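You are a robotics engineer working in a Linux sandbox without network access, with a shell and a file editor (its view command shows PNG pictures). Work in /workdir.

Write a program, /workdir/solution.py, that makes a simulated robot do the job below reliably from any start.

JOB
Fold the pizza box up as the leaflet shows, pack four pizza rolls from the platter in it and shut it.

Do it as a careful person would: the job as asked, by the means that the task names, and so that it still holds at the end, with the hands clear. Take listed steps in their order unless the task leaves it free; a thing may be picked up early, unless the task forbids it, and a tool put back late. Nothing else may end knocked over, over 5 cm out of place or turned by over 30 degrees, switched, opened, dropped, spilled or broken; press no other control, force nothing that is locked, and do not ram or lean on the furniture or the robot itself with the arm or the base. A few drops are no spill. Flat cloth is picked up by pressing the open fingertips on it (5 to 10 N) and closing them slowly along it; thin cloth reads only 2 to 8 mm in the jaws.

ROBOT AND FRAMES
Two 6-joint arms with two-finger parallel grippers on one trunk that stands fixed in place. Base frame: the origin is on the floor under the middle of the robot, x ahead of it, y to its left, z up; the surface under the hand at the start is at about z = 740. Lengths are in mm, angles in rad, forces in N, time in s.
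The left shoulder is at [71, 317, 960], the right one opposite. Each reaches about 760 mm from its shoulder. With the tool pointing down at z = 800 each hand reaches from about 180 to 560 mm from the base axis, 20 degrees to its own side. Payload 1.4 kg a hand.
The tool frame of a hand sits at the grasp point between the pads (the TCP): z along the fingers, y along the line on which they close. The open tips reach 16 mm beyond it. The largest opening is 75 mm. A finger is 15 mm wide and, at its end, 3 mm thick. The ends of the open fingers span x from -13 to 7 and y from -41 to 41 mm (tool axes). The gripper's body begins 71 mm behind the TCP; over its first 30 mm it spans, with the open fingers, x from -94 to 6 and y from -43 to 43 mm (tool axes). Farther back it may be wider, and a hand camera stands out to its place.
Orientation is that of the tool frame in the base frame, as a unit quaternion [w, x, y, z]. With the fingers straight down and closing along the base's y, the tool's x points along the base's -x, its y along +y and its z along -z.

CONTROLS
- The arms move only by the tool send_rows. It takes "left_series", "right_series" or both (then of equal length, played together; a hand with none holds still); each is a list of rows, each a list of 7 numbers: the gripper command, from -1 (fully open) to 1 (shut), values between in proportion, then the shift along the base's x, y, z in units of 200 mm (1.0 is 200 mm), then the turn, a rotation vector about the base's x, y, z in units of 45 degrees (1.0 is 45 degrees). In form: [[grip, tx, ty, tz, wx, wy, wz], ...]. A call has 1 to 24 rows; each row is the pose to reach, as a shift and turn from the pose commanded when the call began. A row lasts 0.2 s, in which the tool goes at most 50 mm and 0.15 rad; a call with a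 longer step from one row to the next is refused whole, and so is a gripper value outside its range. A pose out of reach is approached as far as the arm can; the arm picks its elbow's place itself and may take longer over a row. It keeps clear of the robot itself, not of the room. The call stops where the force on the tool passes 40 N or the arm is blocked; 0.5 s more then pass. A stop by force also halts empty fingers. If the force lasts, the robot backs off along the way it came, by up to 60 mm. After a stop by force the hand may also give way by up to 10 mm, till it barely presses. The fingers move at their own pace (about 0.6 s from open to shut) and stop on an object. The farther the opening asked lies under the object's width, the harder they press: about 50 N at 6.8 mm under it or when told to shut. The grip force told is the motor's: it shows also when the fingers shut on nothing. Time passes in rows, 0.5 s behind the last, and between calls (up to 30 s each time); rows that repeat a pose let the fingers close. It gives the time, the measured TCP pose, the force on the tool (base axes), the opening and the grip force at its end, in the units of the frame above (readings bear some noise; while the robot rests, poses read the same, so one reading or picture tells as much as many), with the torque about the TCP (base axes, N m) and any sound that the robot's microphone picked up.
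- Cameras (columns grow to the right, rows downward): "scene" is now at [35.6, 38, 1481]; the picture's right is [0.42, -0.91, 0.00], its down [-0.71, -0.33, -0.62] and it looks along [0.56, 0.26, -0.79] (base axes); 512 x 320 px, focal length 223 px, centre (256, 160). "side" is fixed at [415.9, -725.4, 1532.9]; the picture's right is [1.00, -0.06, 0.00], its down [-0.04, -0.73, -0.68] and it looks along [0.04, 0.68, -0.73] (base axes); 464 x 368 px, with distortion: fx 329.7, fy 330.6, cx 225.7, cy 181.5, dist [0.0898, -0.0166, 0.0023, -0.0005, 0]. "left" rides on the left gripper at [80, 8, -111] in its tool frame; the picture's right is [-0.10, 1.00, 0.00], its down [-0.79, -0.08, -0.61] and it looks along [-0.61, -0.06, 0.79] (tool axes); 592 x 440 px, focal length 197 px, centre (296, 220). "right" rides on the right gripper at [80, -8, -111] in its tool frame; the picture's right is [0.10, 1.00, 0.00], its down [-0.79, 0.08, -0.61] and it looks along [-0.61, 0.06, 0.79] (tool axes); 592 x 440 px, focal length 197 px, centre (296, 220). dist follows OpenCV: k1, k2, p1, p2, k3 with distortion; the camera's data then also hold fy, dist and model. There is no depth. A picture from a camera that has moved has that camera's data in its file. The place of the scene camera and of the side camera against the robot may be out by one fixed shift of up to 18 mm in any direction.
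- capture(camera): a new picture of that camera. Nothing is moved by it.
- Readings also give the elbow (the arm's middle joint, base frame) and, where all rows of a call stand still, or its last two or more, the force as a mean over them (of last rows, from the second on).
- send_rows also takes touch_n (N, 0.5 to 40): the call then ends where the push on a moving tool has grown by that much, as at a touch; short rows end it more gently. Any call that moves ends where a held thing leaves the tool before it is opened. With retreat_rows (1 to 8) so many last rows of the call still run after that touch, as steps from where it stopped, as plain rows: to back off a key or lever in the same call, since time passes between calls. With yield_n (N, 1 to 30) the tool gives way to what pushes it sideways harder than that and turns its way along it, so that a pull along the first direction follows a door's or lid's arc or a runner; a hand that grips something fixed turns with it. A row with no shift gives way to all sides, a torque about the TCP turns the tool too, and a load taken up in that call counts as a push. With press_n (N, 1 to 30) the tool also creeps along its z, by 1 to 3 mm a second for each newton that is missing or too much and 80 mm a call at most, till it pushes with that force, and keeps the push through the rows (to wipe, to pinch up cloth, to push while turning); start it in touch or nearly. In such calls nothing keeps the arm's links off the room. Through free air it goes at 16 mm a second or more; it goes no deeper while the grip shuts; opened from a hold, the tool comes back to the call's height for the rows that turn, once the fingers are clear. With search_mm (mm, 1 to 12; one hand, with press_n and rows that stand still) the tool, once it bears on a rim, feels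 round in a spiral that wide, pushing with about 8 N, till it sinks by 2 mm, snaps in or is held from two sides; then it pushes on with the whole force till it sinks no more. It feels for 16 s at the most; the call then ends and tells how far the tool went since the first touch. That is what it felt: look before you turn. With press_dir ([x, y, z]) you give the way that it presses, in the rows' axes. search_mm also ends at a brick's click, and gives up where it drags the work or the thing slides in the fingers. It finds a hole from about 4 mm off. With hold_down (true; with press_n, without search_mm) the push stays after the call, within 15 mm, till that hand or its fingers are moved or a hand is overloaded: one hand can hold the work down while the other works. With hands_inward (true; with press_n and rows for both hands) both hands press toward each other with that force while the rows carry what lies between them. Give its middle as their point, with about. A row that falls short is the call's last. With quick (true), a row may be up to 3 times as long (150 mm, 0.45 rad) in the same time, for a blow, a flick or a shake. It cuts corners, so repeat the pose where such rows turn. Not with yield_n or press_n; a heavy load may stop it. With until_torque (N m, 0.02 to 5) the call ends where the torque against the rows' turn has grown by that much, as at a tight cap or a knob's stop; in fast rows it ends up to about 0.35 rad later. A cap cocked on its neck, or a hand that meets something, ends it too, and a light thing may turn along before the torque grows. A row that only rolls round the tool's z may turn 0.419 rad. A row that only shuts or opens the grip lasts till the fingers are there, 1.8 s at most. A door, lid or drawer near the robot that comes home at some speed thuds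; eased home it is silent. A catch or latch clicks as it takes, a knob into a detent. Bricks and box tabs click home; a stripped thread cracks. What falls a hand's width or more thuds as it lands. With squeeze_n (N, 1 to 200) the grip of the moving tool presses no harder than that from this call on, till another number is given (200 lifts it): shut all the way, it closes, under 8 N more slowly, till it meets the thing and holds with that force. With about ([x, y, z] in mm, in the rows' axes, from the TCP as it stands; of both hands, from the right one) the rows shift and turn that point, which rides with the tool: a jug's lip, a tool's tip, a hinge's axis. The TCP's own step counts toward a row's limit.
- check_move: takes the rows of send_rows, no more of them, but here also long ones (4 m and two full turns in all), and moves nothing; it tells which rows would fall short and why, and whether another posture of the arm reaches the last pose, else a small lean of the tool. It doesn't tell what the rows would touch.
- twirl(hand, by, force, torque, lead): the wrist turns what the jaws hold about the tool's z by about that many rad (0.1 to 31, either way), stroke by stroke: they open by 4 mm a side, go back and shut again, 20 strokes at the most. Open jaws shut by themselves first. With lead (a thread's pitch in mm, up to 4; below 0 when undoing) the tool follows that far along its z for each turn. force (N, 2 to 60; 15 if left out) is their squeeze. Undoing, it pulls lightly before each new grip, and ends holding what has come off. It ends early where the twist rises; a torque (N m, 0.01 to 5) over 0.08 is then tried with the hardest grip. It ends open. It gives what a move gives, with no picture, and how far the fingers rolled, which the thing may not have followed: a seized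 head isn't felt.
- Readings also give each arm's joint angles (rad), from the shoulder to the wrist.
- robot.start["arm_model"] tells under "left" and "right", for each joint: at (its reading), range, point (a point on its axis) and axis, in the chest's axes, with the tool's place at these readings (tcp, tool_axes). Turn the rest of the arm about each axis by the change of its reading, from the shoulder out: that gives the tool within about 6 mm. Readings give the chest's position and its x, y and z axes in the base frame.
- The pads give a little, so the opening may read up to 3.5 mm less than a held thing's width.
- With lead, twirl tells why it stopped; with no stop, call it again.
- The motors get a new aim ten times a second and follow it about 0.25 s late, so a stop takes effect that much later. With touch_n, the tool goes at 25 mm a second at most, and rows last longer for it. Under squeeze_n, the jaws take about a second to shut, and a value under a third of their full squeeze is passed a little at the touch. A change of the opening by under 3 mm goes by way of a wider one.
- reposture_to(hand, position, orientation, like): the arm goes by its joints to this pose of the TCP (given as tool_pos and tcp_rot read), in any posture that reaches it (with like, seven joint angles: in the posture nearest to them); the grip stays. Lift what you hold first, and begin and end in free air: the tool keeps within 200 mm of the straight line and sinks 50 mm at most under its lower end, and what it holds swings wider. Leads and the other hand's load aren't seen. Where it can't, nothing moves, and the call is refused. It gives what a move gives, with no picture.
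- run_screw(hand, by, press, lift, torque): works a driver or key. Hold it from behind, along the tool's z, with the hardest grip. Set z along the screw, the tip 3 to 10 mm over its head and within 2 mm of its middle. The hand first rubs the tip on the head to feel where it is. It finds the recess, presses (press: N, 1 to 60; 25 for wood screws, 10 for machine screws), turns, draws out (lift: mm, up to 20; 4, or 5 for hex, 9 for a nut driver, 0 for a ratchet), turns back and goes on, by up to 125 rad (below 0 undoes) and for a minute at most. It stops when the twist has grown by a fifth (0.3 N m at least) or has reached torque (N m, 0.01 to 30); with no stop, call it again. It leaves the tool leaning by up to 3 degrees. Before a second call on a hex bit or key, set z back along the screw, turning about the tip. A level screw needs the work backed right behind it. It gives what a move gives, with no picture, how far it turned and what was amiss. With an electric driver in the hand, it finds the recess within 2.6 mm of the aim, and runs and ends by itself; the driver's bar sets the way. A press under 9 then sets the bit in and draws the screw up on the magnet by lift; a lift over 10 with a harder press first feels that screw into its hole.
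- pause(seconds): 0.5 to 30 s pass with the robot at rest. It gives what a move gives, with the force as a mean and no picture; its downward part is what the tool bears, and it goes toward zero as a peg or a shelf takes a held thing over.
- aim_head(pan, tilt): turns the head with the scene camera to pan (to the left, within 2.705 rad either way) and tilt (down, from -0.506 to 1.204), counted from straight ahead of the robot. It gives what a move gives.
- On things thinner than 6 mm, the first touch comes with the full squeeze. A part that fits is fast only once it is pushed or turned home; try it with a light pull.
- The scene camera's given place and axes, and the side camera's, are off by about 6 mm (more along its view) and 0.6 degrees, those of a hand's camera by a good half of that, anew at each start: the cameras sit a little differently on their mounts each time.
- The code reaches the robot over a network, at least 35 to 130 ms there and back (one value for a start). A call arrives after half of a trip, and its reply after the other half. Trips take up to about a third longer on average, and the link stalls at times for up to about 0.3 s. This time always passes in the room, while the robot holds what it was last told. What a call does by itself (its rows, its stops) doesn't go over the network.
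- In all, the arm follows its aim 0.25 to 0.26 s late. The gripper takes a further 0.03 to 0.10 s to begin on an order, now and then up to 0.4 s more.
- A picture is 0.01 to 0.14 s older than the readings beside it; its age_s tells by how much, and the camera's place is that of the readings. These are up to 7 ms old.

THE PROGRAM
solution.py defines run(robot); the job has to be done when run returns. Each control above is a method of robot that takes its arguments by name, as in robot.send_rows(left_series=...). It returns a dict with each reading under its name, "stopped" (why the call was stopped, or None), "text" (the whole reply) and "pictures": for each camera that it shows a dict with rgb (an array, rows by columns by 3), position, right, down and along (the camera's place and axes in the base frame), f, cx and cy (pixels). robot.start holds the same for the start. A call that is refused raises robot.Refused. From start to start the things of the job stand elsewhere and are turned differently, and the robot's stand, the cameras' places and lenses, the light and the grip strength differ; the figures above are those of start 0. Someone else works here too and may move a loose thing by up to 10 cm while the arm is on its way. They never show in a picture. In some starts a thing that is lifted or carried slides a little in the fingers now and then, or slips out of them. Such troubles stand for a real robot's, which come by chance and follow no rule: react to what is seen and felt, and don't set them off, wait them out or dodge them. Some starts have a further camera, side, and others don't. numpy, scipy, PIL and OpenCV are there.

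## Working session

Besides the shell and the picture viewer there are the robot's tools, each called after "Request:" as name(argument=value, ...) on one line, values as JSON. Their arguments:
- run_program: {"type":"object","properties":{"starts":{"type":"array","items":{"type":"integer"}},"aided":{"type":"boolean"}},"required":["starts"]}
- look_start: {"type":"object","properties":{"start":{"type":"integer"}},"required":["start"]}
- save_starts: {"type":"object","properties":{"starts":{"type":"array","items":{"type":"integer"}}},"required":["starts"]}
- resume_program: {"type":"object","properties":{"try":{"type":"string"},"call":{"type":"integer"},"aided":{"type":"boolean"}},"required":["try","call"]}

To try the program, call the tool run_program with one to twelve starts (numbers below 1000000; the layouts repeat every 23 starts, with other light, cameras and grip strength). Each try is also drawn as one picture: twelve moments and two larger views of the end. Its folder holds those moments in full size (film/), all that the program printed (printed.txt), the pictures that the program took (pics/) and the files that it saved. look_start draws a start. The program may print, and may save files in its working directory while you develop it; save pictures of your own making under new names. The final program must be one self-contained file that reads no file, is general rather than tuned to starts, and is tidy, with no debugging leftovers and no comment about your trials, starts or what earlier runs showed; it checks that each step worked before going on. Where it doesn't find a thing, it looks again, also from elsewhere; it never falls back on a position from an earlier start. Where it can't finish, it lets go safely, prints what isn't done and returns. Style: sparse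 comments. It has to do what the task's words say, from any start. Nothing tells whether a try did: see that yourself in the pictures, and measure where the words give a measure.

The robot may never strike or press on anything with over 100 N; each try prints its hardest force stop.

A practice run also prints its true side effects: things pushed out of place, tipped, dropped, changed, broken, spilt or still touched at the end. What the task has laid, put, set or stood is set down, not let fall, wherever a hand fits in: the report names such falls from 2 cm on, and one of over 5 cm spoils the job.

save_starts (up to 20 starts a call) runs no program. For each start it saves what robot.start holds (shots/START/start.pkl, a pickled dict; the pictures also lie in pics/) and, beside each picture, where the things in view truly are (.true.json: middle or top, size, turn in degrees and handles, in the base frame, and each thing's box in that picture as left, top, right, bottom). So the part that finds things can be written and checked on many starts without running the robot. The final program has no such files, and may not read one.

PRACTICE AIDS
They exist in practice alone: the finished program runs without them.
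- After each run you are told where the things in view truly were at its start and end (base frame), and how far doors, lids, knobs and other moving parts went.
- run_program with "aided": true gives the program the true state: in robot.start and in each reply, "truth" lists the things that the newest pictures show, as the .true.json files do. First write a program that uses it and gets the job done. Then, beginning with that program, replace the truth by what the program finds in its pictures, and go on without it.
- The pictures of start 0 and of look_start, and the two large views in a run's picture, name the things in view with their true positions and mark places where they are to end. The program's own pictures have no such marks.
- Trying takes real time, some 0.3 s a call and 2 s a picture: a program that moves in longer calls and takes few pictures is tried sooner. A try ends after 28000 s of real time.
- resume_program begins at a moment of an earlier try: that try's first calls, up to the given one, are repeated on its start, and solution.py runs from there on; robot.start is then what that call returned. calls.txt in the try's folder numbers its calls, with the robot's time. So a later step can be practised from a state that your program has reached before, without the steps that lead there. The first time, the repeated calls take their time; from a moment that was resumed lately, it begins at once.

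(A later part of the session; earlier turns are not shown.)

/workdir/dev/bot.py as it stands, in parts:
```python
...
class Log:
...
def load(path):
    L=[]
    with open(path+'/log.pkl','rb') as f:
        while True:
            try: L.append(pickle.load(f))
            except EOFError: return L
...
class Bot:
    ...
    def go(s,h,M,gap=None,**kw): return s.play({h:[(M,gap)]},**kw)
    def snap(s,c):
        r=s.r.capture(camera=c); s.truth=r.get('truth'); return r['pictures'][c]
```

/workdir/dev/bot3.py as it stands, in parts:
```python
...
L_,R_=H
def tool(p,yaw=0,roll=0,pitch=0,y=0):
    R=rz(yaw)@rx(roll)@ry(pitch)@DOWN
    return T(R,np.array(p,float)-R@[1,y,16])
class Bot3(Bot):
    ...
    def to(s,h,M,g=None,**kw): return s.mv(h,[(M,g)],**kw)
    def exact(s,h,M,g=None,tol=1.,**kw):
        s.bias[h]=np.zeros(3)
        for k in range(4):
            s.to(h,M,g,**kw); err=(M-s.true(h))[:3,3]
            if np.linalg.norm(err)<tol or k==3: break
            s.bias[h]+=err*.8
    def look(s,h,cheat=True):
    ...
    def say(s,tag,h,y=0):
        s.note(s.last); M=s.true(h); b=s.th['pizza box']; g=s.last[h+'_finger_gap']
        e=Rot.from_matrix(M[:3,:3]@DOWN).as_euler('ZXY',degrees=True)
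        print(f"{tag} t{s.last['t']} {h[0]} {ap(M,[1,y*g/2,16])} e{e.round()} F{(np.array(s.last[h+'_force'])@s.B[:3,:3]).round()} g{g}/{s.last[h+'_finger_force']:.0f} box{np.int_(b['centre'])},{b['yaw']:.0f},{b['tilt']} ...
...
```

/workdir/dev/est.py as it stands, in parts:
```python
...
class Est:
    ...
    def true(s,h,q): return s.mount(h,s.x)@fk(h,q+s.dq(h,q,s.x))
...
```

```bash
cd /workdir; cat dev/kin.py dev/bot.py dev/bot3.py
```

```text
import numpy as np
from scipy.spatial.transform import Rotation as Rot
rad=np.radians
def unit(v):
    v=np.asarray(v,float); return v/np.linalg.norm(v)
def rotv(w):
    w=np.asarray(w,float); a=np.sqrt(w@w)
    if a<1e-12: return np.eye(3)
    x,y,z=w/a; K=np.array([[0,-z,y],[z,0,-x],[-y,x,0]])
    return np.eye(3)+np.sin(a)*K+(1-np.cos(a))*K@K
def logr(R): return Rot.from_matrix(R).as_rotvec()
def rx(a): return rotv([rad(a),0,0])
def ry(a): return rotv([0,rad(a),0])
def rz(a): return rotv([0,0,rad(a)])
def T(R=None,p=(0,0,0)):
    M=np.eye(4); M[:3,3]=p
    if R is not None: M[:3,:3]=R
    return M
def inv(M): return T(M[:3,:3].T,-M[:3,:3].T@M[:3,3])
def ap(M,P): return np.asarray(P,float)@M[:3,:3].T+M[:3,3]
def about(p,w):
    R=rotv(w); p=np.asarray(p,float); return T(R,p-R@p)
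DOWN=np.diag([-1.,1,-1])
J=[0,1,3,4,5,6]
class Chain:
    def __init__(s,start,h):
        m=start['arm_model'][h]; c=np.array(start['chest position'])
        s.q0=np.array(m['at'])[J]; s.lim=np.array(m['range'])[J]
        s.pt=np.array(m['point'])[J]+c; s.ax=np.array([unit(m['axis'][j]) for j in J])
        U,_,V=np.linalg.svd(np.array(m['tool_axes']).T)
        s.M=T(U@V,np.array(m['tcp'])+c)
    def fk(s,q,full=False):
        A=np.eye(4); P=[];W=[]
        for i in range(6):
            P.append(ap(A,s.pt[i])); W.append(A[:3,:3]@s.ax[i])
            A=A@about(s.pt[i],s.ax[i]*(q[i]-s.q0[i]))
        A=A@s.M
        return (A,np.array(P),np.array(W)) if full else A
def pose_of(r,h):
    q=r[h+'_tcp_rot']; return T(Rot.from_quat([*q[1:],q[0]]).as_matrix(),r[h+'_tool_pos'])

SIGN={'left':-1,'right':1}
LIM=np.array([[-2.583,3.019],[-1.535,2.059],[.035,3.054],[-1.535,1.535],[.035,3.106],[-2.059,2.059]])
L1,L2,A2=264.,np.hypot(245,60),np.arctan2(60,245)
def ik(h,M):
    """joints and the least margin to a limit (rad); margin<0 where out of reach"""
    s=SIGN[h]; R=M[:3,:3]
    W=M[:3,3]+R@[-44,0,-166.3]-[60,-300*s,960]
    psi=np.arctan2(W[1],W[0])
    B=rotv([0,0,-psi])@R@DOWN
    al=np.arcsin(np.clip(-B[1,2],-1,1)); ph=np.arctan2(B[0,2],B[2,2]); be=np.arctan2(B[1,0],B[1,1])
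    r=np.hypot(W[0],W[1])-20+74*np.sin(ph); z=W[2]+74*np.cos(ph)
    D=np.hypot(r,z); c=(D*D-L1*L1-L2*L2)/(2*L1*L2)
    e=np.arccos(np.clip(c,-1,1))
    q2=np.arctan2(r,z)-np.arctan2(L2*np.sin(e),L1+L2*np.cos(e))
    q3=e+A2
    q=np.array([s*psi,q2,q3,ph-q2-q3+np.pi,np.pi/2-s*al,-s*be])
    m=min((q-LIM[:,0]).min(),(LIM[:,1]-q).min(),(L1+L2-8-D)/100)
    return q,m
def fk(h,q,full=False):
    s=SIGN[h]; A=T(rotv([0,0,s*q[0]]),[60,-300*s,960]); F=[A]
    for p,w in(([20,0,0],[0,q[1],0]),([0,0,264],[0,q[2]-np.pi/2,0]),([245,0,60],[0,q[3]-np.pi/2,0]),([0,0,-74],[-s*(q[4]-np.pi/2),0,0]),([0,0,0],[0,0,-s*q[5]])):
        A=A@T(rotv(w),p); F.append(A)
    A=A@T(DOWN,[-44,0,-166.3])
    return (A,F) if full else A
import pickle, numpy as np, cv2
from kin import *
H=('left','right')
class Log:
    def __init__(s,robot):
        s.r=robot; s.start=robot.start; s.Refused=robot.Refused; s.f=open('log.pkl','wb'); s.n=0
        s.put('start',{},robot.start)
    def put(s,name,kw,r):
        pickle.dump((name,kw,r),s.f); s.f.flush()
    def __getattr__(s,name):
        def f(**kw):
            r=getattr(s.r,name)(**kw); s.put(name,kw,r); s.n+=1; return r
        return f
def load(path):
    L=[]
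    with open(path+'/log.pkl','rb') as f:
        while True:
            try: L.append(pickle.load(f))
            except EOFError: return L
def blend(A,B,t):
    return T(rotv(t*logr(B[:3,:3]@A[:3,:3].T))@A[:3,:3],A[:3,3]+t*(B[:3,3]-A[:3,3]))
class Bot:
    def __init__(s,robot):
        s.r=robot; s.last=robot.start
        s.cmd={h:pose_of(s.last,h) for h in H}; s.gap={h:s.last[h+'_finger_gap'] for h in H}
    def read(s,h): return pose_of(s.last,h)
    def rows(s,h,way,step,turn):
        A,g=s.cmd[h],s.gap[h]; out=[]
        for B,gb in way:
            gb=g if gb is None else gb
            n=int(max(np.linalg.norm(B[:3,3]-A[:3,3])/step,np.linalg.norm(logr(B[:3,:3]@A[:3,:3].T))/turn,abs(gb-g)/30))+1
            out+=[(blend(A,B,k/n),g+(gb-g)*k/n) for k in range(1,n+1)]
            A,g=B,gb
        return out
    def play(s,ways,step=40,turn=.13,**kw):
        R={h:s.rows(h,w,step,turn) for h,w in ways.items()}
        n=max(map(len,R.values()))
        for h in R:
            R[h]+=R[h][-1:]*(n-len(R[h]))
            m=min(ik(h,M)[1] for M,_ in R[h])
            if m<0: print('REACH',h,round(m,3))
        size=-(-n//-(-n//23))
        for i in range(0,n,size):
            a={}
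            for h in R:
                A=s.cmd[h]
                a[h+'_series']=[[float(np.clip(1-g/37.5,-1,1)),*map(float,(M[:3,3]-A[:3,3])/200),*map(float,logr(M[:3,:3]@A[:3,:3].T)/(np.pi/4))] for M,g in R[h][i:i+size]]
            r=s.last=s.r.send_rows(**a,**kw)
            for h in R: s.cmd[h],s.gap[h]=R[h][i:i+size][-1]
            extra=[l for l in r['text'].split('\n') if not l.startswith(('t:','left_','right_','chest','head','left joints','right joints','stops so'))]
            if extra: print('   >',r['t'],extra)
            if r['stopped'] or 'out of reach' in r['text']:
                for h in R: s.cmd[h]=s.read(h)
                return False
        return True
    def go(s,h,M,gap=None,**kw): return s.play({h:[(M,gap)]},**kw)
    def snap(s,c):
        r=s.r.capture(camera=c); s.truth=r.get('truth'); return r['pictures'][c]
from bot import *
from est import *
np.set_printoptions(precision=1,suppress=True,linewidth=220)
SH={'right side':'nS','left side':'fS','right front ear':'nFE','left front ear':'fFE','right back ear':'nBE','left back ear':'fBE','front wall':'FW','wall top':'WT','inner wall':'IW','back wall':'BW','lid':'LID','right lid wing':'nW','left lid wing':'fW','lid flap':'FL'}
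L_,R_=H
def tool(p,yaw=0,roll=0,pitch=0,y=0):
    R=rz(yaw)@rx(roll)@ry(pitch)@DOWN
    return T(R,np.array(p,float)-R@[1,y,16])
class Bot3(Bot):
    def __init__(s,robot):
        super().__init__(robot); s.th={}; s.note(robot.start); s.e=Est(robot.start); s.k=0
        b=s.th['pizza box']; s.e.x[:3]=[*b['centre'][:2],rad(b['yaw']-90)]; s.bias={h:np.zeros(3) for h in H}; s.eyed=set()
        s.out=open('out.txt','w',buffering=1); sys.stdout=s.out; s.tb=s.e.x[:3].copy()
    def note(s,r):
        s.fresh={t['name'].replace('pizza box ',''):t for t in r.get('truth',[])}; s.th.update(s.fresh)
    @property
    def B(s): return s.e.box()
    def true(s,h): return inv(s.B)@s.e.true(h,ik(h,s.read(h))[0])
    def tocmd(s,h,M): return s.e.aim(h,s.B@T(None,s.bias[h])@M)
    def mv(s,h,way,**kw):
        way=[(s.tocmd(h,M),g) for M,g in way]; o=H[h=='left']
        c=min(apart(*((M,s.cmd[o]) if h=='left' else (s.cmd[o],M))) for M,g in way)
        if c<15: print('NEAR',round(c))
        return s.play({h:way},**kw)
    def to(s,h,M,g=None,**kw): return s.mv(h,[(M,g)],**kw)
    def exact(s,h,M,g=None,tol=1.,**kw):
        s.bias[h]=np.zeros(3)
        for k in range(4):
            s.to(h,M,g,**kw); err=(M-s.true(h))[:3,3]
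            if np.linalg.norm(err)<tol or k==3: break
            s.bias[h]+=err*.8
    def look(s,h,cheat=True):
        p=s.snap(h); TC=inv(s.read(h))@camT(p)
        if h not in s.eyed:
            X=hand_eye(p,TC) if s.last[h+'_finger_gap']>74 else None
            s.e.TC[h]=TC if X is None else X
            if X is not None: s.eyed.add(h)
            else: print('NO EYE')
        if cheat:
            s.note({'truth':s.truth})
            for n,t in s.th.items():
                if n in SH and(abs(t['now'])>.5 or abs(s.e.ang(SH[n]))>.5): s.e.guess(SH[n],t['now'],1 if n in s.fresh else 10)
            b=s.th['pizza box']; tb=np.array([*b['centre'][:2],rad(b['yaw']-90)]); d=tb-s.tb; d[2]=(d[2]+np.pi)%(2*np.pi)-np.pi
            if abs(d).max()>0: s.e.x[:3]+=d; s.e.shake(1,.6); s.tb=tb
        A=s.true(h); s.k+=1; r=s.e.update(h,ik(h,s.read(h))[0],p,f'o{s.k:02d}.png')
        print('look',s.k,h,r,(s.true(h)-A)[:3,3])
    def say(s,tag,h,y=0):
        s.note(s.last); M=s.true(h); b=s.th['pizza box']; g=s.last[h+'_finger_gap']
        e=Rot.from_matrix(M[:3,:3]@DOWN).as_euler('ZXY',degrees=True)
        print(f"{tag} t{s.last['t']} {h[0]} {ap(M,[1,y*g/2,16])} e{e.round()} F{(np.array(s.last[h+'_force'])@s.B[:3,:3]).round()} g{g}/{s.last[h+'_finger_force']:.0f} box{np.int_(b['centre'])},{b['yaw']:.0f},{b['tilt']}",' '.join(f"{SH[n]}={t['now']:.0f}" for n,t in s.fresh.items() if n in SH and abs(t['now'])>.6))
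    def prep(s):
        s.go('right',T(DOWN,[350,-350,950])); s.r.aim_head(pan=-0.1,tilt=1.05); s.snap('scene')
        s.to(R_,tool([-60,0,110],-30),75); s.look(R_)
        s.to(R_,tool([-120,60,70],-10,-25),75); s.look(R_)
        s.to(R_,tool([-200,100,120],-60),75); s.look(R_)
        s.to(L_,tool([110,0,80],-140,0,-10),75); s.look(L_)
import sys
```

```bash
cd /workdir; cat dev/est.py dev/exp.py dev/mont.py
```

```text
from kin import *
import cv2
from scipy.ndimage import map_coordinates
H=('left','right')
def camT(p):
    U,_,V=np.linalg.svd(np.c_[p['right'],p['down'],p['along']]); return T(U@V,p['position'])
def proj(p,Pc): return Pc[...,:2]/np.maximum(Pc[...,2:],1)*p['f']+[p['cx']-.5,p['cy']-.5]
def both(half): return half+[(x,-y) for x,y in half[::-1]]
# name: parent, point on the crease, way from the crease into the panel, outline
PANELS={'base':(None,(0,0),(1,0),both([(96.6,91.6),(-96.6,91.6)])),
 'FW':('base',(96.6,0),(1,0),both([(144.7,91.6),(96.6,91.6)])),
 'WT':('FW',(144.7,0),(1,0),both([(151.3,88.5),(144.7,88.5)])),
 'IW':('WT',(151.3,0),(1,0),both([(196.5,33),(199.5,35),(199.5,66.5),(196.5,68.5),(196.5,86.5),(151.3,88.5)])),
 'BW':('base',(-96.6,0),(-1,0),both([(-96.6,91.6),(-144.7,91.6)])),
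 'LID':('BW',(-144.7,0),(-1,0),both([(-144.7,87),(-328,87)])),
 'FL':('LID',(-328,0),(-1,0),both([(-328,81.5),(-367,71)]))}
for k,m in(('n',1),('f',-1)):
    for name,parent,pt,way,poly in(
        ('S','base',(0,91.6),(0,1),[(93.2,91.6),(93.2,140),(-93.4,140),(-93.4,91.6)]),
        ('FE',k+'S',(93.2,116),(1,0),[(93.2,94.5),(152.5,94.5),(152.5,128),(134.5,138),(93.2,138)]),
        ('BE',k+'S',(-93.4,116),(-1,0),[(-93.4,138),(-130,138),(-148.7,128),(-148.7,94.5),(-93.4,94.5)]),
        ('W','LID',(-236,87),(0,1),[(-150,87),(-153,96),(-159,104),(-169,112.5),(-180,119.5),(-193,125.5),(-305.5,125.5),(-321.5,87)])):
        PANELS[k+name]=(parent,(pt[0],m*pt[1]),(way[0],m*way[1]),[(x,m*y) for x,y in poly][::m])
NAMES=list(PANELS); HINGES=NAMES[1:]
UP=np.array([0,0,1.])
def frames(ang):
    """flat blank coordinates -> box frame, for each panel; the card's middle plane is z = 0"""
    F={'base':T(None,[0,0,1.5])}
    for n,a in zip(HINGES,ang):
        par,pt,way,_=PANELS[n]; F[n]=F[par]@about([*pt,0],np.cross([*way,0],UP)*a)
    return F
def build():
    P=[];N=[];I=[];K=[];hull=[]
    for i,n in enumerate(NAMES):
        par,pt,way,poly=PANELS[n]; rings=[poly]
        if n=='base': rings+=[[(87.5,m*32),(87.5,m*68.5),(92,m*68.5),(92,m*32)][::m] for m in(1,-1)]
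        lines=[PANELS[c][1:3] for c in HINGES if PANELS[c][0]==n]
        for ring in rings:
            for a,b in zip(ring,ring[1:]+ring[:1]):
                a,b=np.array(a,float),np.array(b,float); l=np.linalg.norm(b-a); d=(b-a)/l
                on=lambda pt,way:abs((a-pt)@way)+abs((b-pt)@way)<.1
                if any(on(*ln) for ln in lines): continue
                cnt=int(l/4)
                for t in(np.arange(cnt)+.5)/max(cnt,1):
                    P.append([*(a+(b-a)*t),0]); N.append([d[1],-d[0],0]); I.append(i); K.append(par is not None and on(pt,way))
        v=cv2.convexHull(np.float32(poly))[:,0].astype(float); e=np.roll(v,-1,0)-v; nn=np.c_[e[:,1],-e[:,0]]/np.linalg.norm(e,axis=1)[:,None]
        nn*=np.sign(((v-v.mean(0))*nn).sum(1))[:,None]; hull.append((nn,(nn*v).sum(1)))
    return np.array(P),np.array(N),np.array(I),np.array(K),hull
EP,EN,EI,ECREASE,HULL=build()
def under(n,root): return n is not None and(n==root or under(PANELS[n][0],root))
MOVES=np.array([[under(n,h) for h in HINGES] for n in NAMES])
def cast(Fw,eye,P):
    """for rays from eye through P: distance past P of the hit on each panel (inf: none)"""
    out=np.full((len(P),len(NAMES)),np.inf); D=np.linalg.norm(P-eye,axis=1)
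    for i,(A,(nn,c)) in enumerate(zip(Fw,HULL)):
        e=(eye-A[:3,3])@A[:3,:3]; d=(P-eye)@A[:3,:3]; t=-e[2]/(d[:,2]+1e-9)
        hit=(t>0)&((e[:2]+t[:,None]*d[:,:2])@nn.T<c).all(1); out[hit,i]=((t-1)*D)[hit]
    return out
def edges(B,ang,eye):
    F=frames(ang); Fw=np.array([B@F[n] for n in NAMES]); A=Fw[EI]
    P=np.einsum('nij,nj->ni',A[:,:3,:3],EP)+A[:,:3,3]; N=np.einsum('nij,nj->ni',A[:,:3,:3],EN); Z=A[:,:3,2]
    view=eye-P; view/=np.linalg.norm(view,axis=1)[:,None]
    face=(Z*view).sum(1); Zc=Z*np.sign(face)[:,None]*1.5
    P1=P+Zc; P2=np.where(((N*view).sum(1)>0)[:,None],P-Zc,P1); D=np.cross(Z,N)
    out=np.cross(D,view); out/=np.linalg.norm(out,axis=1)[:,None]+1e-9; out*=np.sign((out*N).sum(1))[:,None]
    hit=cast(Fw,eye,P1); hit[np.arange(len(P)),EI]=np.inf
    seen=(hit.min(1)>-3)&~ECREASE
    back=cast(Fw,eye,P2+out*1.5); back[np.arange(len(P)),EI]=np.inf
    free=np.isinf(back.min(1))|((back.min(1)<5)&(abs(face)>.2))
    return P1,P2,D,out,seen,free,Fw
def axes(h,q):
    A,F=fk(h,q,True); s=SIGN[h]
    return A,np.array([f[:3,3] for f in F]),np.array([f[:3,:3]@a for f,a in zip(F,([0,0,s],[0,1,0],[0,1,0],[0,1,0],[-s,0,0],[0,0,-s]))])
class Pic:
    def __init__(s,p):
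        s.p=p; im=p['rgb'].astype(np.float32); s.g=cv2.GaussianBlur(im[...,0],(0,0),.7)
        s.lev=np.percentile(s.g,85)
        s.dark=cv2.dilate(cv2.morphologyEx((im.max(2)<.42*s.lev).astype(np.uint8),cv2.MORPH_OPEN,np.ones((6,6))),np.ones((7,7)))
    def search(s,x,n,rg,free):
        R=np.ceil(rg.max())+1; t=np.arange(-R,R+.1,.5); X=x[:,None]+t[None,:,None]*n[:,None]
        G=map_coordinates(s.g,[X[...,1],X[...,0]],order=1,cval=np.nan); K=map_coordinates(s.dark,[X[...,1],X[...,0]],order=0,cval=1)
        d=np.nan_to_num((G[:,:-2]-G[:,2:])/(G[:,:-2]+G[:,2:]+20)*2)*(K[:,1:-1]==0); t=t[1:-1]
        d=np.where(free[:,None],d,abs(d))
        k=np.clip((np.sqrt(np.maximum(d,0))*np.exp(-.5*(t/rg[:,None])**2)*(abs(t)<=rg[:,None])).argmax(1),1,len(t)-2); i=np.arange(len(k)); a,b,c=d[i,k-1],d[i,k],d[i,k+1]
        ok=(b>np.where(free,.06,.035))&(b>=a*.9)&(b>=c*.9)&(a>0)&(c>0)&(K[:,len(t)//2+1]==0)
        return t[k]+np.clip(.25*(a-c)/np.minimum(a-2*b+c,-1e-6),-.5,.5),ok,K[:,len(t)//2+1]==0
def gravity(h,q):
    _,pt,ax=axes(h,q); _,F=fk(h,q,True); out=np.zeros(6)
    for i,c,m in((1,[0,0,132],1.3),(2,[122,0,55],1.),(3,[0,0,-50],.45),(4,[0,0,-10],.4),(5,[-10,0,-75],.75)):
        out[:i+1]+=(np.cross(ap(F[i],c)-pt[:i+1],[0,0,-9.81e-3*m])*ax[:i+1]).sum(1)
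    return (out-[0,10.5,5,0,0,0])[1:5]
# state: box x, y, yaw, table height; hinges; then for each arm its errors
BOX,ANG=slice(0,4),slice(4,18); NX=66
def part(a,b): return {h:slice(18+24*i+a,18+24*i+b) for i,h in enumerate(H)}
OFF,PLAY,CAM,SHIFT,TILT,SAG=part(0,6),part(6,12),part(12,15),part(15,18),part(18,20),part(20,24)
SPLAY=rad([.17,.12,.15,.35,.35,.3])
class Est:
    def __init__(s,start):
        s.x=np.zeros(NX); sd=np.zeros(NX); s.x[3]=740; sd[BOX]=[10,10,.03,1.5]; sd[ANG]=1e-3
        for h in H:
            sd[OFF[h]]=rad([1.2,.7,.9,3,2.5,3]); sd[PLAY[h]]=SPLAY; sd[CAM[h]]=rad(.4); sd[SHIFT[h]]=15; sd[TILT[h]]=rad(.5); sd[SAG[h]]=rad([.05,.1,.6,.6])
            s.x[SAG[h]]=rad([.05,.05,.3,.3])
        s.P=np.diag(sd**2); s.TC={}; s.q={h:None for h in H}
    def box(s,x=None):
        x=s.x if x is None else x
        return T(rotv([0,0,x[2]]),[x[0],x[1],x[3]])
    def ang(s,n): return np.degrees(s.x[4+HINGES.index(n)])
    def guess(s,n,deg,sd):
        i=4+HINGES.index(n); s.x[i]=rad(deg); s.P[i]=0; s.P[:,i]=0; s.P[i,i]=rad(sd)**2
    def shake(s,mm,deg): s.P[[0,1,2],[0,1,2]]+=[mm**2,mm**2,rad(deg)**2]
    def dq(s,h,q,x):
        return x[OFF[h]]+x[PLAY[h]]+np.r_[0,x[SAG[h]]*gravity(h,q),0]
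    def mount(s,h,x): return T(None,x[SHIFT[h]])@about([400,0,760],[*x[TILT[h]],0])
    def true(s,h,q): return s.mount(h,s.x)@fk(h,q+s.dq(h,q,s.x))
    def aim(s,h,M):
        q=ik(h,inv(s.mount(h,s.x))@M)[0]; return fk(h,q-s.dq(h,q,s.x))
    def moved(s,h,q):
        if s.q[h] is not None:
            rho=np.ones(NX); rho[PLAY[h]]=np.exp(-abs(q-s.q[h])/.15-abs(q-s.q[h]).max()/1.)
            s.x*=rho; s.P*=np.outer(rho,rho); i=np.arange(NX)[PLAY[h]]; s.P[i,i]+=SPLAY**2*(1-rho[i]**2)
        s.q[h]=q
    def camera(s,h,q,x):
        A,pt,ax=axes(h,q+s.dq(h,q,x)); M=s.mount(h,x); A=M@A
        return about(A[:3,3],A[:3,:3]@x[CAM[h]])@A@s.TC[h],A,ap(M,pt),ax@M[:3,:3].T
    def lines(s,h,q,p,x):
        C,A,pt,ax=s.camera(h,q,x); B=s.box(x); Ci=inv(C)
        P1,P2,D,out,seen,free,Fw=edges(B,x[ANG],C[:3,3]); Pc=ap(Ci,P1); u=proj(p,Pc)
        seen&=(Pc[:,2]>25)&(u>2).all(1)&(u<np.array(p['rgb'].shape[1::-1])-3).all(1)
        t=proj(p,ap(Ci,P1+D*.5))-u; ln=np.linalg.norm(t,axis=1)+1e-9; n=np.c_[t[:,1],-t[:,0]]/ln[:,None]
        n*=np.sign(((proj(p,ap(Ci,P1+out*.5))-u)*n).sum(1))[:,None]
        w2=np.maximum(((proj(p,ap(Ci,P2))-u)*n).sum(1),0)
        z=np.maximum(Pc[:,2],1); g=(np.c_[n,-(n*Pc[:,:2]).sum(1)/z]*p['f']/z[:,None])@C[:3,:3].T
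        mom=np.cross(P1,g); spin=lambda pt,ax:mom@ax.T-g@np.cross(ax,pt).T
        Jm=np.zeros((len(u),NX)); Jm[:,[0,1,3]]=g; Jm[:,2:3]=spin(B[None,:3,3],UP[None])
        hp=np.array([ap(f,[*PANELS[k][1],0]) for f,k in zip(Fw[1:],HINGES)]); ha=np.array([f[:3,:3]@np.cross([*PANELS[k][2],0],UP) for f,k in zip(Fw[1:],HINGES)])
        Jm[:,ANG]=spin(hp,ha)*MOVES[EI]
        Jm[:,OFF[h]]=Jm[:,PLAY[h]]=-spin(pt,ax); Jm[:,CAM[h]]=-spin(A[:3,3],A[:3,:3].T)
        Jm[:,SHIFT[h]]=-g; Jm[:,TILT[h]]=-spin([400,0,760],np.eye(3)[:2]); Jm[:,SAG[h]]=Jm[:,OFF[h]][:,1:5]*gravity(h,q)
        k=np.where(seen)[0]
        return k,u[k],n[k],w2[k],free[k],Jm[k],np.minimum(ln[k]*8/4,1)
    def update(s,h,q,p,draw=None,mask=None):
        s.moved(h,q); pic=Pic(p); x=s.x.copy(); Pi=np.linalg.inv(s.P); Pn=s.P
        if mask is not None: pic.dark|=mask
        for it,loose in enumerate((1000,400,150,60,25,10,4,2,1,1)):
            k,u,n,w2,free,Jm,dens=s.lines(h,q,p,x)
            if len(k)<10: return 0,0,9
            rg=np.clip(3*np.sqrt(((Jm@Pn)*Jm).sum(1))+1.5+w2/2,2,45)
            off,ok,clear=pic.search(u+n*w2[:,None]/2,n,rg,free); off+=w2/2
            dx=np.zeros(NX)
            for _ in range(4):
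                r=off-Jm@dx; r=np.where(abs(r-w2)<abs(r),r-w2,r); sig=np.maximum(rg/4,.6)
                w=ok*dens/(1+(r/sig)**2)/(2.*loose)/(1+.3*w2)
                Hs=Pi+Jm.T@(Jm*w[:,None]); dx+=np.linalg.solve(Hs,Jm.T@(w*r)-Pi@(x+dx-s.x))
            x+=dx; Pn=np.linalg.inv(Hs)
        good=ok&(abs(r)<1.2); d=x-s.x; chi=d@Pi@d
        s.share={NAMES[i]:(int(good[EI[k]==i].sum()),int(clear[EI[k]==i].sum())) for i in set(EI[k])}
        s.x,s.P=x,(Pn+Pn.T)/2
        if draw:
            im=cv2.resize(p['rgb'][...,::-1],None,fx=2,fy=2,interpolation=cv2.INTER_CUBIC)
            for a,g,c in zip(u,good,clear): cv2.circle(im,tuple(int(v) for v in np.round(a*2+.5)),1,(0,200,0) if g else(0,0,255) if c else(255,100,0),-1)
            cv2.imwrite(draw,im[::-1,::-1])
        return int(good.sum()),round(float(good.sum()/max(clear.sum(),1)),2),round(float(chi),1)
def balls(h,M):
    A,F=fk(h,ik(h,M)[0],True); out=[]
    for f,a,b,r,n in((F[1],[0,0,0],[0,0,264],45,6),(F[2],[0,0,0],[50,0,60],45,2),(F[2],[50,0,60],[245,0,60],40,6),(F[3],[0,0,0],[60,0,-25],42,2),(F[3],[70,0,-74],[0,0,-74],38,3),(A,[-44,0,-166],[-44,0,-105],38,3),(A,[-70,0,-80],[-20,0,-80],50,2),(A,[-30,0,-45],[-30,0,-45],45,1),(A,[0,0,0],[0,0,0],20,1),(A,[20,0,-130],[85,0,-118],22,3)):
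        out+=[[*c,r] for c in ap(f,np.linspace(a,b,n))]
    return np.array(out)
def apart(Ml,Mr):
    a,b=balls('left',Ml),balls('right',Mr)
    return (np.linalg.norm(a[:,None,:3]-b[None,:,:3],axis=2)-a[:,None,3]-b[None,:,3]).min()
TIP=np.array([[5.6,38.5,15.6],[5.6,-38.5,15.6]])
def tip_px(p,TC,P):
    """end of the dark finger nearest to the tool point P, or None"""
    x=proj(p,ap(inv(TC),[P,np.add(P,[-5,0,-20])])); d=unit(x[0]-x[1]); e=np.array([-d[1],d[0]])
    a=np.arange(-22,16,.25); b=np.arange(-16,16,.25); X=x[0]+a[:,None,None]*d+b[None,:,None]*e
    G=map_coordinates(p['rgb'].max(2).astype(np.float32),[X[...,1],X[...,0]],order=1)
    lo,hi=np.percentile(G,3),np.median(G[-30:])
    n,lab=cv2.connectedComponents((G<lo+.5*(hi-lo)).astype(np.uint8))
    if n<2 or hi-lo<50: return None
    m=lab==np.bincount(lab[0],minlength=n)[1:].argmax()+1; i=np.where(m.any(1))[0].max()
    if i>len(a)-8 or i<25 or m[i-10].sum()>26 or m[i-24].sum()>42 or m[i-8].sum()<8: return None
    return x[0]+a[i]*d+b[np.where(m[i-5:i+1])[1]].mean()*e
def hand_eye(p,TC):
    for k in range(2):
        t=[tip_px(p,TC,q) for q in TIP]
        if t[0] is None or t[1] is None: return None
        f=lambda x:(proj(p,ap(inv(T(None,x)@TC),TIP))-t).ravel()
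        x=np.zeros(3)
        for _ in range(3): x-=np.linalg.lstsq(np.array([f(x+e*.1)-f(x) for e in np.eye(3)]).T*10,f(x),rcond=None)[0]
        TC=T(None,x)@TC
    return TC if abs(f(np.zeros(3))).max()<.8 else None
from bot3 import *
def run(robot):
    robot=Log(robot); b=Bot3(robot); b.prep()
    hold=lambda z:tool([170,0,z],-140,0,-30)
    b.to(L_,hold(25),0); b.look(L_)
    for z in (6,3,0,-4,-8):
        b.to(L_,hold(z),0,step=10); b.say(f'z{z}',L_)
    R=R_; X=-55
    f=lambda y,z,roll=-10,g=60:(tool([X,y,z],0,roll,0,g/2),g)
    b.to(R,*f(146,50)); b.look(R)
    b.exact(R,*f(144,6)); b.look(R); b.exact(R,*f(143,5)); b.say('hover',R,1)
    for z in (2,1,0):
        b.to(R,*f(143,z),step=10); b.say(f'z{z}',R,1)
    for y in (141,139,137,135):
        b.to(R,*f(y,0),step=10); b.say(f'y{y}',R,1)
    b.snap(R)
    arc=lambda a,r,roll:f(91.6+r*np.cos(rad(a)),1.5+r*np.sin(rad(a))-1.5,roll)
    for a in (5,10,20,30,40):
        b.to(R,*arc(a,44,-10-a/3),step=10); b.say(f'a{a}',R,1)
    b.snap(R); b.snap(L_)
    for a,r,ro in ((45,38,-25),(55,34,-20),(70,34,-15),(50,34,-20),(90,36,-5),(70,36,-15),(50,36,-20),(110,38,10),(90,38,0),(70,38,-10),(130,40,25),(110,40,10),(90,40,0),(70,40,-10)):
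        b.to(R,*arc(a,r,ro),step=10); b.say(f'a{a}',R,1)
    for k in range(3):
        b.last=robot.pause(seconds=8); b.say('wait',R)
    b.look(R); b.look(L_); b.snap('scene')
import sys,glob,cv2,numpy as np
def mont(L,cols,out='/workdir/tmp/m.png',scale=1):
    h=max(i.shape[0] for i in L); w=max(i.shape[1] for i in L)
    L=[cv2.copyMakeBorder(i,0,h-i.shape[0],0,w-i.shape[1],0) for i in L]
    L+=[L[0]*0]*(-len(L)%cols)
    M=np.vstack([np.hstack(L[i:i+cols]) for i in range(0,len(L),cols)])
    if scale!=1: M=cv2.resize(M,None,fx=scale,fy=scale,interpolation=cv2.INTER_AREA if scale<1 else cv2.INTER_CUBIC)
    cv2.imwrite(out,M)
if __name__=='__main__':
    d=sorted(glob.glob('/workdir/runs/*'))[-1] if sys.argv[1]=='-' else glob.glob('/workdir/runs/'+sys.argv[1]+'*')[0]
    F=[f for f in sorted(glob.glob(d+'/pics/*.png')) if not f.split('/')[-1].startswith('000')]
    F=eval('F['+sys.argv[2]+']') if ',' not in sys.argv[2] else [F[int(i)] for i in sys.argv[2].split(',') if i]
    L=[]
    for f in F:
        i=cv2.imread(f)
        if 'left' in f or 'right' in f: i=i[::-1,::-1].copy()
        cv2.putText(i,f.split('/')[-1][:-4],(3,14),0,.5,(0,255,255),1); L.append(i)
    mont(L,int(sys.argv[3]),scale=float(sys.argv[4]) if len(sys.argv)>4 else 1)
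```

View /workdir/start0/pics/000_scene.png

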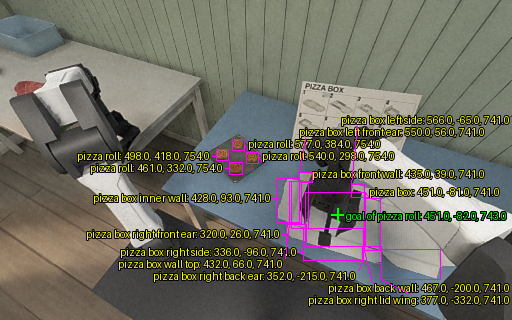

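View /workdir/start0/pics/000_side.png

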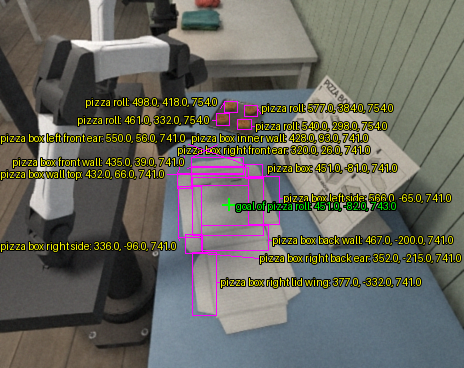

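```bash
cd /workdir; cat runs/007_start0/out.txt; ls runs/007_start0 runs/007_start0/pics runs/007_start0/film; ls tmp
```

```text
look 1 right (343, 0.98, 3.6) [-12.8  -0.1   1.2]
look 2 right (234, 0.89, 1.5) [-2.2 -0.2 -2.3]
look 3 right (398, 0.99, 2.7) [ 2.1 -0.2 -0.5]
look 4 left (409, 0.94, 1.5) [-4.   7.3  2.3]
look 5 left (410, 0.9, 0.6) [1.1 1.6 0.1]
z6 t18.7 l [170.5   0.5   6.2] e[-140.    0.  -30.] F[1. 1. 2.] g0.0/37 box[451 -81 741],-172,0 
z3 t19.6 l [170.3   0.1   6. ] e[-140.    0.  -30.] F[1. 1. 2.] g0.0/38 box[451 -81 742],-172,0 
z0 t20.4 l [170.1  -0.4   6.2] e[-140.    0.  -30.] F[2. 2. 5.] g0.0/37 box[451 -81 742],-173,0 
z-4 t21.3 l [169.   -1.9   5.6] e[-140.    0.  -31.] F[1. 3. 6.] g0.0/37 box[453 -82 742],-173,0 
z-8 t22.1 l [168.2  -3.6   5.6] e[-140.    1.  -31.] F[2. 3. 7.] g0.0/38 box[454 -83 742],-173,0 
look 6 right (312, 0.97, 4.5) [-0.1  0.5  0.2]
look 7 right (199, 0.99, 1.9) [ 1.1  0.1 -0. ]
hover t29.0 r [-55.  142.9   4.9] e[  0. -10.   0.] F[-1.  1.  1.] g60.0/0 box[454 -83 741],-173,0 
z2 t29.8 r [-54.8 142.4   2.5] e[  0. -10.   0.] F[-1.  2.  0.] g60.0/0 box[454 -83 741],-173,0 
z1 t30.6 r [-55.1 142.6   1.5] e[ -0. -10.   0.] F[-1.  3.  3.] g60.0/0 box[454 -83 741],-173,0 
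z0 t31.4 r [-54.7 142.7   1.6] e[ -0. -10.   0.] F[0. 2. 1.] g60.0/0 box[454 -83 741],-173,0 
y141 t32.3 r [-54.9 142.7   1.6] e[  0. -10.   1.] F[-2.  4.  4.] g60.0/0 box[454 -83 741],-173,0 
y139 t33.1 r [-55.6 142.5   1.7] e[ 0. -9.  1.] F[-1.  2.  3.] g60.2/0 box[454 -83 741],-173,0 
y137 t34.0 r [-55.7 142.4   1.6] e[-0. -9.  1.] F[-0.  3.  3.] g60.2/0 box[454 -83 741],-173,0 
y135 t34.8 r [-55.9 142.4   1.6] e[-0. -9.  1.] F[-1.  3.  3.] g60.2/1 box[454 -83 741],-173,0 
a5 t35.8 r [-56.  140.5   2.4] e[ -0. -10.   0.] F[ 4. -2.  0.] g60.2/0 box[454 -83 741],-173,0 
a10 t36.6 r [-55.8 138.5   5.4] e[ -0. -12.   0.] F[ 2. -3. -3.] g60.0/0 box[454 -83 742],-173,0 
a20 t37.5 r [-53.9 132.4  14.1] e[  0. -16.   0.] F[-1. -2.  1.] g60.0/0 box[454 -83 742],-173,0 
a30 t38.3 r [-53.4 129.9  20.4] e[ -0. -20.   0.] F[ 2. -4. -2.] g60.0/0 box[454 -83 742],-173,0 
a40 t39.1 r [-53.3 125.   26.9] e[ -0. -23.   0.] F[ 3. -4. -3.] g60.0/0 box[454 -83 742],-173,0 
a45 t40.4 r [-51.9 117.1  26.7] e[ -0. -25.   0.] F[-1.  0.  1.] g60.0/0 box[454 -83 742],-173,0 
a55 t41.5 r [-53.6 110.2  28.6] e[  0. -20.   0.] F[-1.  1. -0.] g60.0/0 box[454 -83 742],-173,0 
a70 t42.5 r [-53.9 102.2  32.1] e[ -0. -15.   0.] F[-1.  2. -1.] g60.0/0 box[454 -83 742],-173,0 
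a50 t43.6 r [-55.2 113.4  24.3] e[ -0. -20.   0.] F[ 1. -2. -0.] g60.0/0 box[454 -83 742],-173,0 
a90 t44.8 r [-53.5  91.3  37. ] e[ 0. -5. -0.] F[-3.  6.  2.] g60.0/0 box[455 -83 742],-173,0 
a70 t45.8 r [-54.5 103.1  32.3] e[ -0. -15.   0.] F[ 1. -3. -1.] g60.0/0 box[455 -83 742],-173,0 
a50 t46.9 r [-57.2 115.   26.2] e[  0. -20.   0.] F[ 4. -5. -3.] g60.0/0 box[455 -83 742],-173,0 
a110 t48.6 r [-53.3  77.8  36.2] e[-0. 10. -0.] F[-3.  7.  0.] g60.0/0 box[455 -83 742],-173,0 
a90 t49.6 r [-54.1  91.1  37.3] e[0. 0. 0.] F[ 2. -4. -1.] g60.0/0 box[455 -83 742],-173,0 
a70 t50.6 r [-54.  105.5  34.3] e[  0. -10.   0.] F[ 1. -3. -2.] g60.0/0 box[455 -83 742],-173,0 
a130 t52.5 r [-54.   66.2  31.6] e[ 0. 25.  0.] F[-2. 10.  2.] g60.0/0 box[455 -83 742],-173,0 
a110 t53.7 r [-54.   79.8  35.4] e[-0. 11.  0.] F[ 2. -7. -1.] g60.0/0 box[455 -83 742],-173,0 
a90 t54.9 r [-55.4  91.2  37.2] e[-0.  0. -0.] F[ 1. -2. -1.] g60.0/0 box[455 -83 742],-173,0 
a70 t55.9 r [-54.1 104.3  36.6] e[ -0. -10.   0.] F[ 1. -4. -0.] g60.0/0 box[455 -83 742],-173,0 
wait t64.5 r [-54.3  75.   41.4] e[-0. -9.  0.] F[ 1. -1. -0.] g60.0/0 box[455 -83 742],-173,0 
wait t73.1 r [-54.3  75.1  41.5] e[-0. -9.  0.] F[ 1. -1. -1.] g60.0/0 box[455 -83 742],-173,0 
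wait t81.7 r [-54.3  75.2  41.5] e[-0. -9.  0.] F[ 1. -0. -0.] g60.0/0 box[455 -84 741],-173,0 
look 8 right (228, 0.96, 0.3) [-0.7 -0.3  0.1]
look 9 left (390, 0.89, 0.7) [-0.2 -0.1  0.7]
runs/007_start0:
calls.txt
film
film.png
log.pkl
o01.png
o02.png
o03.png
o04.png
o05.png
o06.png
o07.png
o08.png
o09.png
out.txt
pics
printed.txt
solution.py

runs/007_start0/film:
00_0s.png
01_4s.png
02_17s.png
03_25s.png
04_30s.png
05_35s.png
06_46s.png
07_52s.png
08_64s.png
09_73s.png
10_82s.png
11_83s.png

runs/007_start0/pics:
000_left.json
000_left.png
000_right.json
000_right.png
000_scene.json
000_scene.png
000_side.json
000_side.png
003_scene.json
003_scene.png
005_right.json
005_right.png
007_right.json
007_right.png
010_right.json
010_right.png
012_left.json
012_left.png
015_left.json
015_left.png
023_right.json
023_right.png
026_right.json
026_right.png
037_right.json
037_right.png
044_right.json
044_right.png
045_left.json
045_left.png
069_right.json
069_right.png
070_left.json
070_left.png
071_scene.json
071_scene.png
a.py
b.py
c.py
cal.pkl
e.py
f.py
g.py
k.py
l0.png
m.png
o0.png
o1.png
o10.png
o11.png
o12.png
o13.png
o14.png
o15.png
o16.png
o17.png
o18.png
o19.png
o2.png
o20.png
o21.png
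o22.png
o23.png
o24.png
o25.png
o26.png
o27.png
o28.png
o29.png
o3.png
o30.png
o31.png
o4.png
o5.png
o6.png
o7.png
o8.png
o9.png
sc0.png
sc1.png
```

View /workdir/runs/007_start0/film.png

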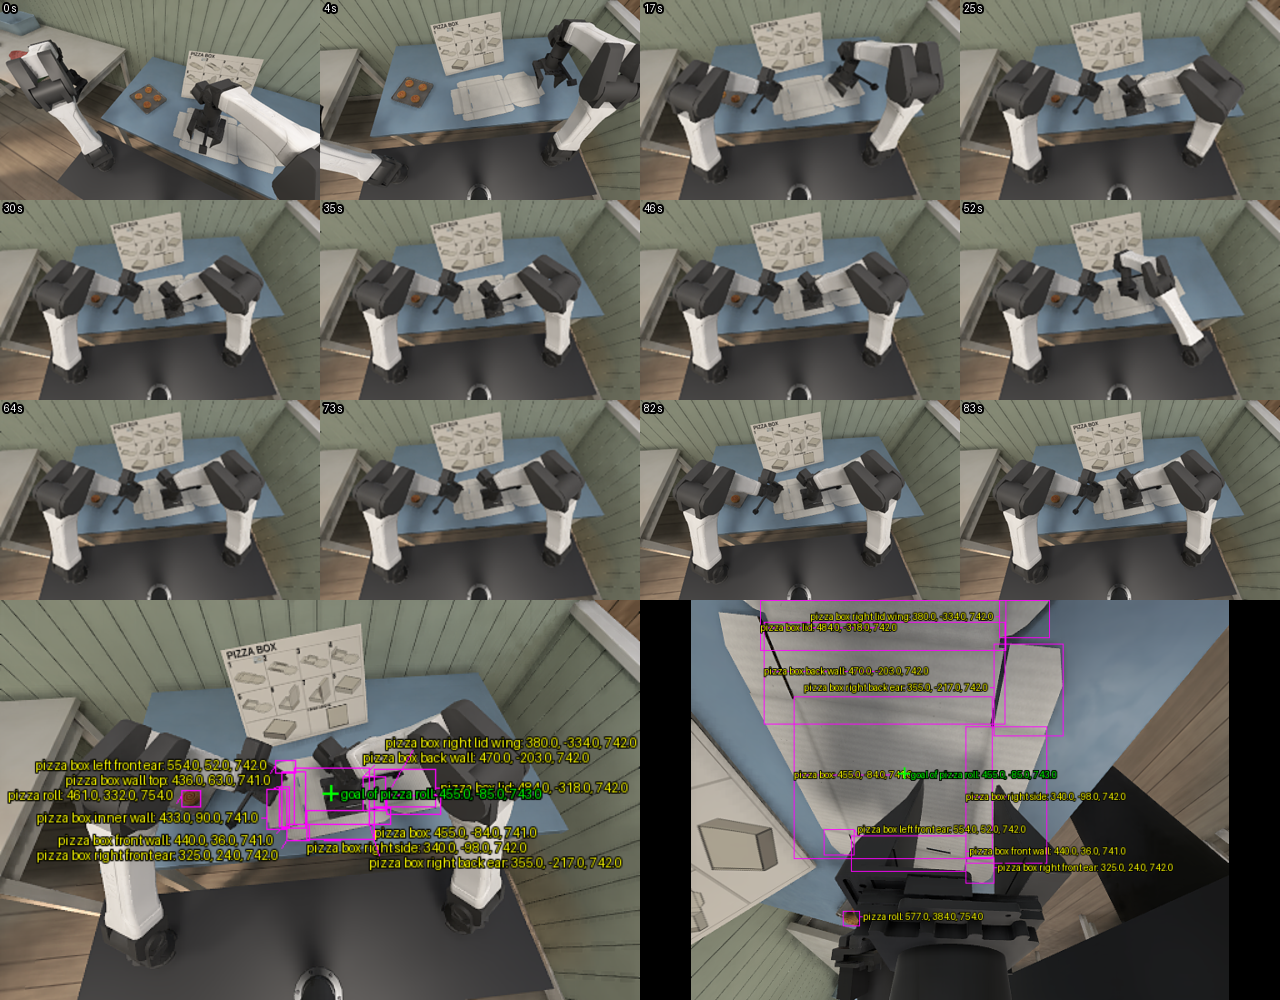

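```bash
cd /workdir; python3 dev/mont.py - 6:12 3 1; python3 - <<'E'
import json
t=json.load(open('/workdir/shots/0/pics/000_scene.true.json')) if False else None
import glob
print(glob.glob('/workdir/shots/0/*')+glob.glob('/workdir/shots/0/pics/*'))
E
```

```text
['/workdir/shots/0/start.pkl', '/workdir/shots/0/pics', '/workdir/shots/0/pics/000_scene.png', '/workdir/shots/0/pics/000_left.json', '/workdir/shots/0/pics/000_left.png', '/workdir/shots/0/pics/000_side.true.json', '/workdir/shots/0/pics/000_scene.json', '/workdir/shots/0/pics/000_scene.true.json', '/workdir/shots/0/pics/000_right.true.json', '/workdir/shots/0/pics/000_right.png', '/workdir/shots/0/pics/000_left.true.json', '/workdir/shots/0/pics/000_side.json', '/workdir/shots/0/pics/000_right.json', '/workdir/shots/0/pics/000_side.png']
```

View /workdir/tmp/m.png

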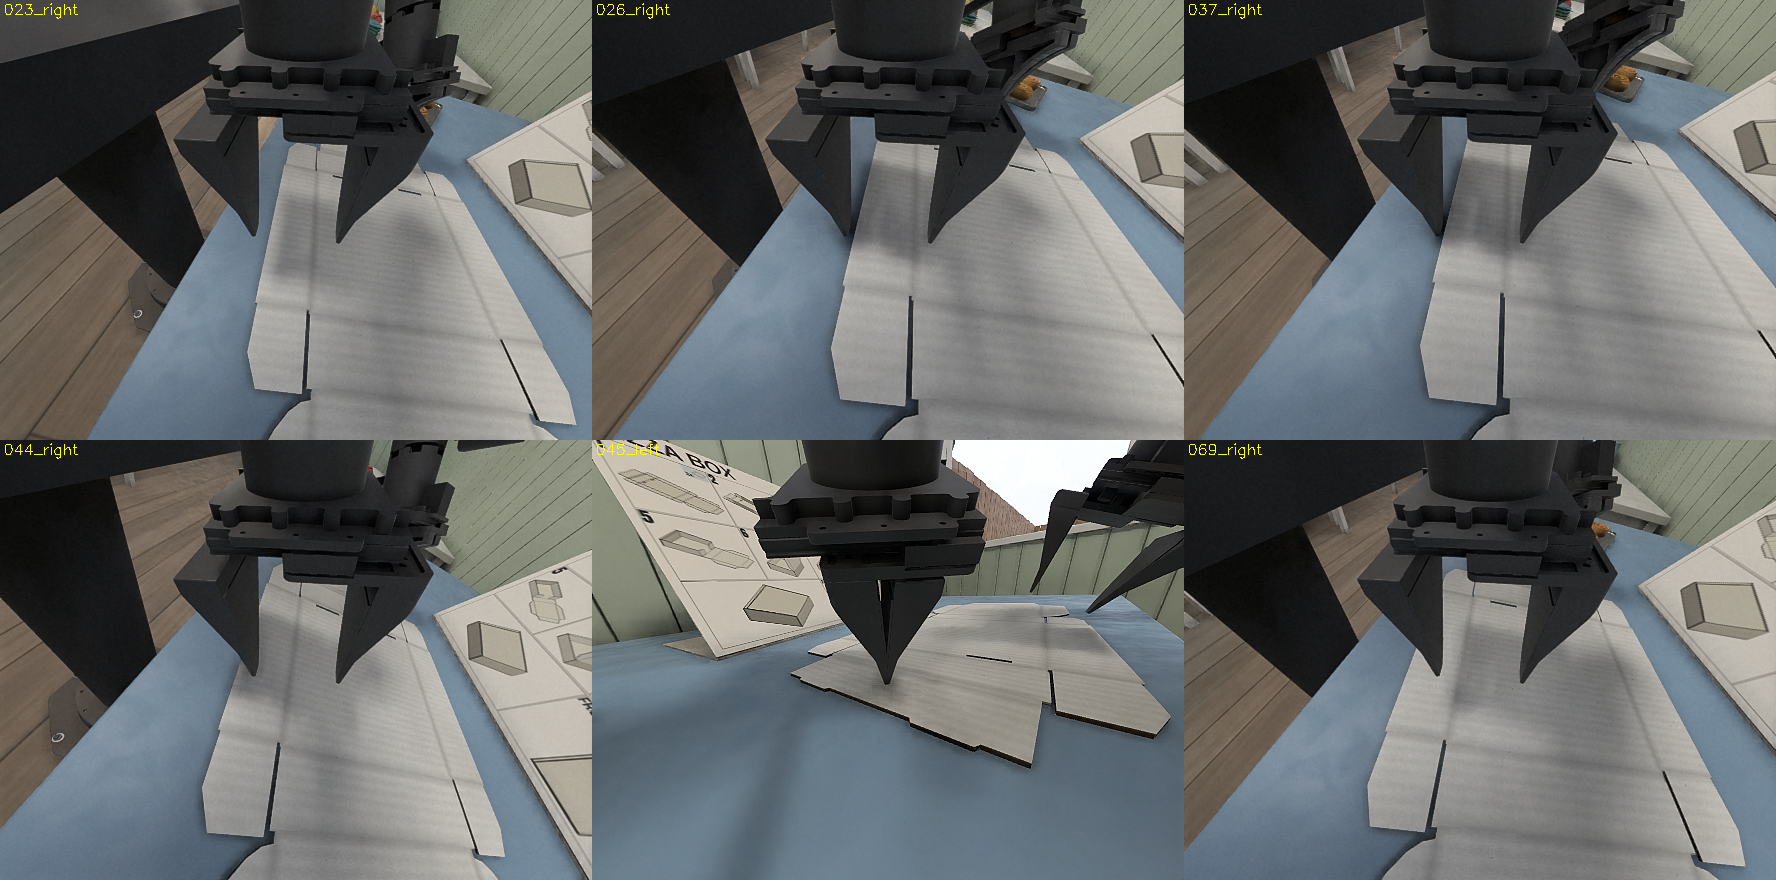

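```bash
cd /workdir; cat > dev/exp.py <<'E'
from bot3 import *
def run(robot):
    robot=Log(robot); b=Bot3(robot)
    b.go('right',T(DOWN,[350,-350,950])); robot.aim_head(pan=-0.1,tilt=1.05); b.snap('scene')
    b.to(R_,tool([-60,0,110],-30),75); b.look(R_)
    b.to(R_,tool([-120,60,70],-10,-25),75); b.look(R_)
    R=R_; X=0
    # inner tip at y, z ; roll
    f=lambda y,z,roll,g:(tool([X,y,z],0,roll,0,-g/2),g)
    b.to(R,*f(71,50,-2.5,75)); b.look(R)
    b.exact(R,*f(71,10,-2.5,75)); b.look(R); b.exact(R,*f(71,9,-2.5,75))
    def st(tag):
        b.say(tag,R,-1); print('       outer',ap(b.true(R),[1,b.last['right_finger_gap']/2,16]))
    st('hover')
    for z in (4,1,-1):
        b.to(R,*f(71,z,-2.5,75),step=10); st(f'z{z}')
    b.snap(R)
    for y,g in ((71,70),(72,66)):
        b.to(R,*f(y,-1,-2.5,g),step=10); st(f'g{g}')
    b.snap(R)
    for a,d in ((10,16),(25,11),(45,6)):
        e=np.array([d+48.4*np.cos(rad(a)),48.4*np.sin(rad(a))]); g=np.hypot(*e)-1; ro=np.degrees(np.arctan2(e[1]-3,e[0]))
        b.to(R,*f(91.6-d,-1,ro,g),step=10,turn=.06); st(f'a{a}'); b.snap(R)
    b.to(R,*f(80,4,ro,75),step=10); st('open'); b.snap(R)
    for k in range(2):
        b.last=robot.pause(seconds=5); st('wait')
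    b.snap('scene')
E
```

```text
(no output)
```

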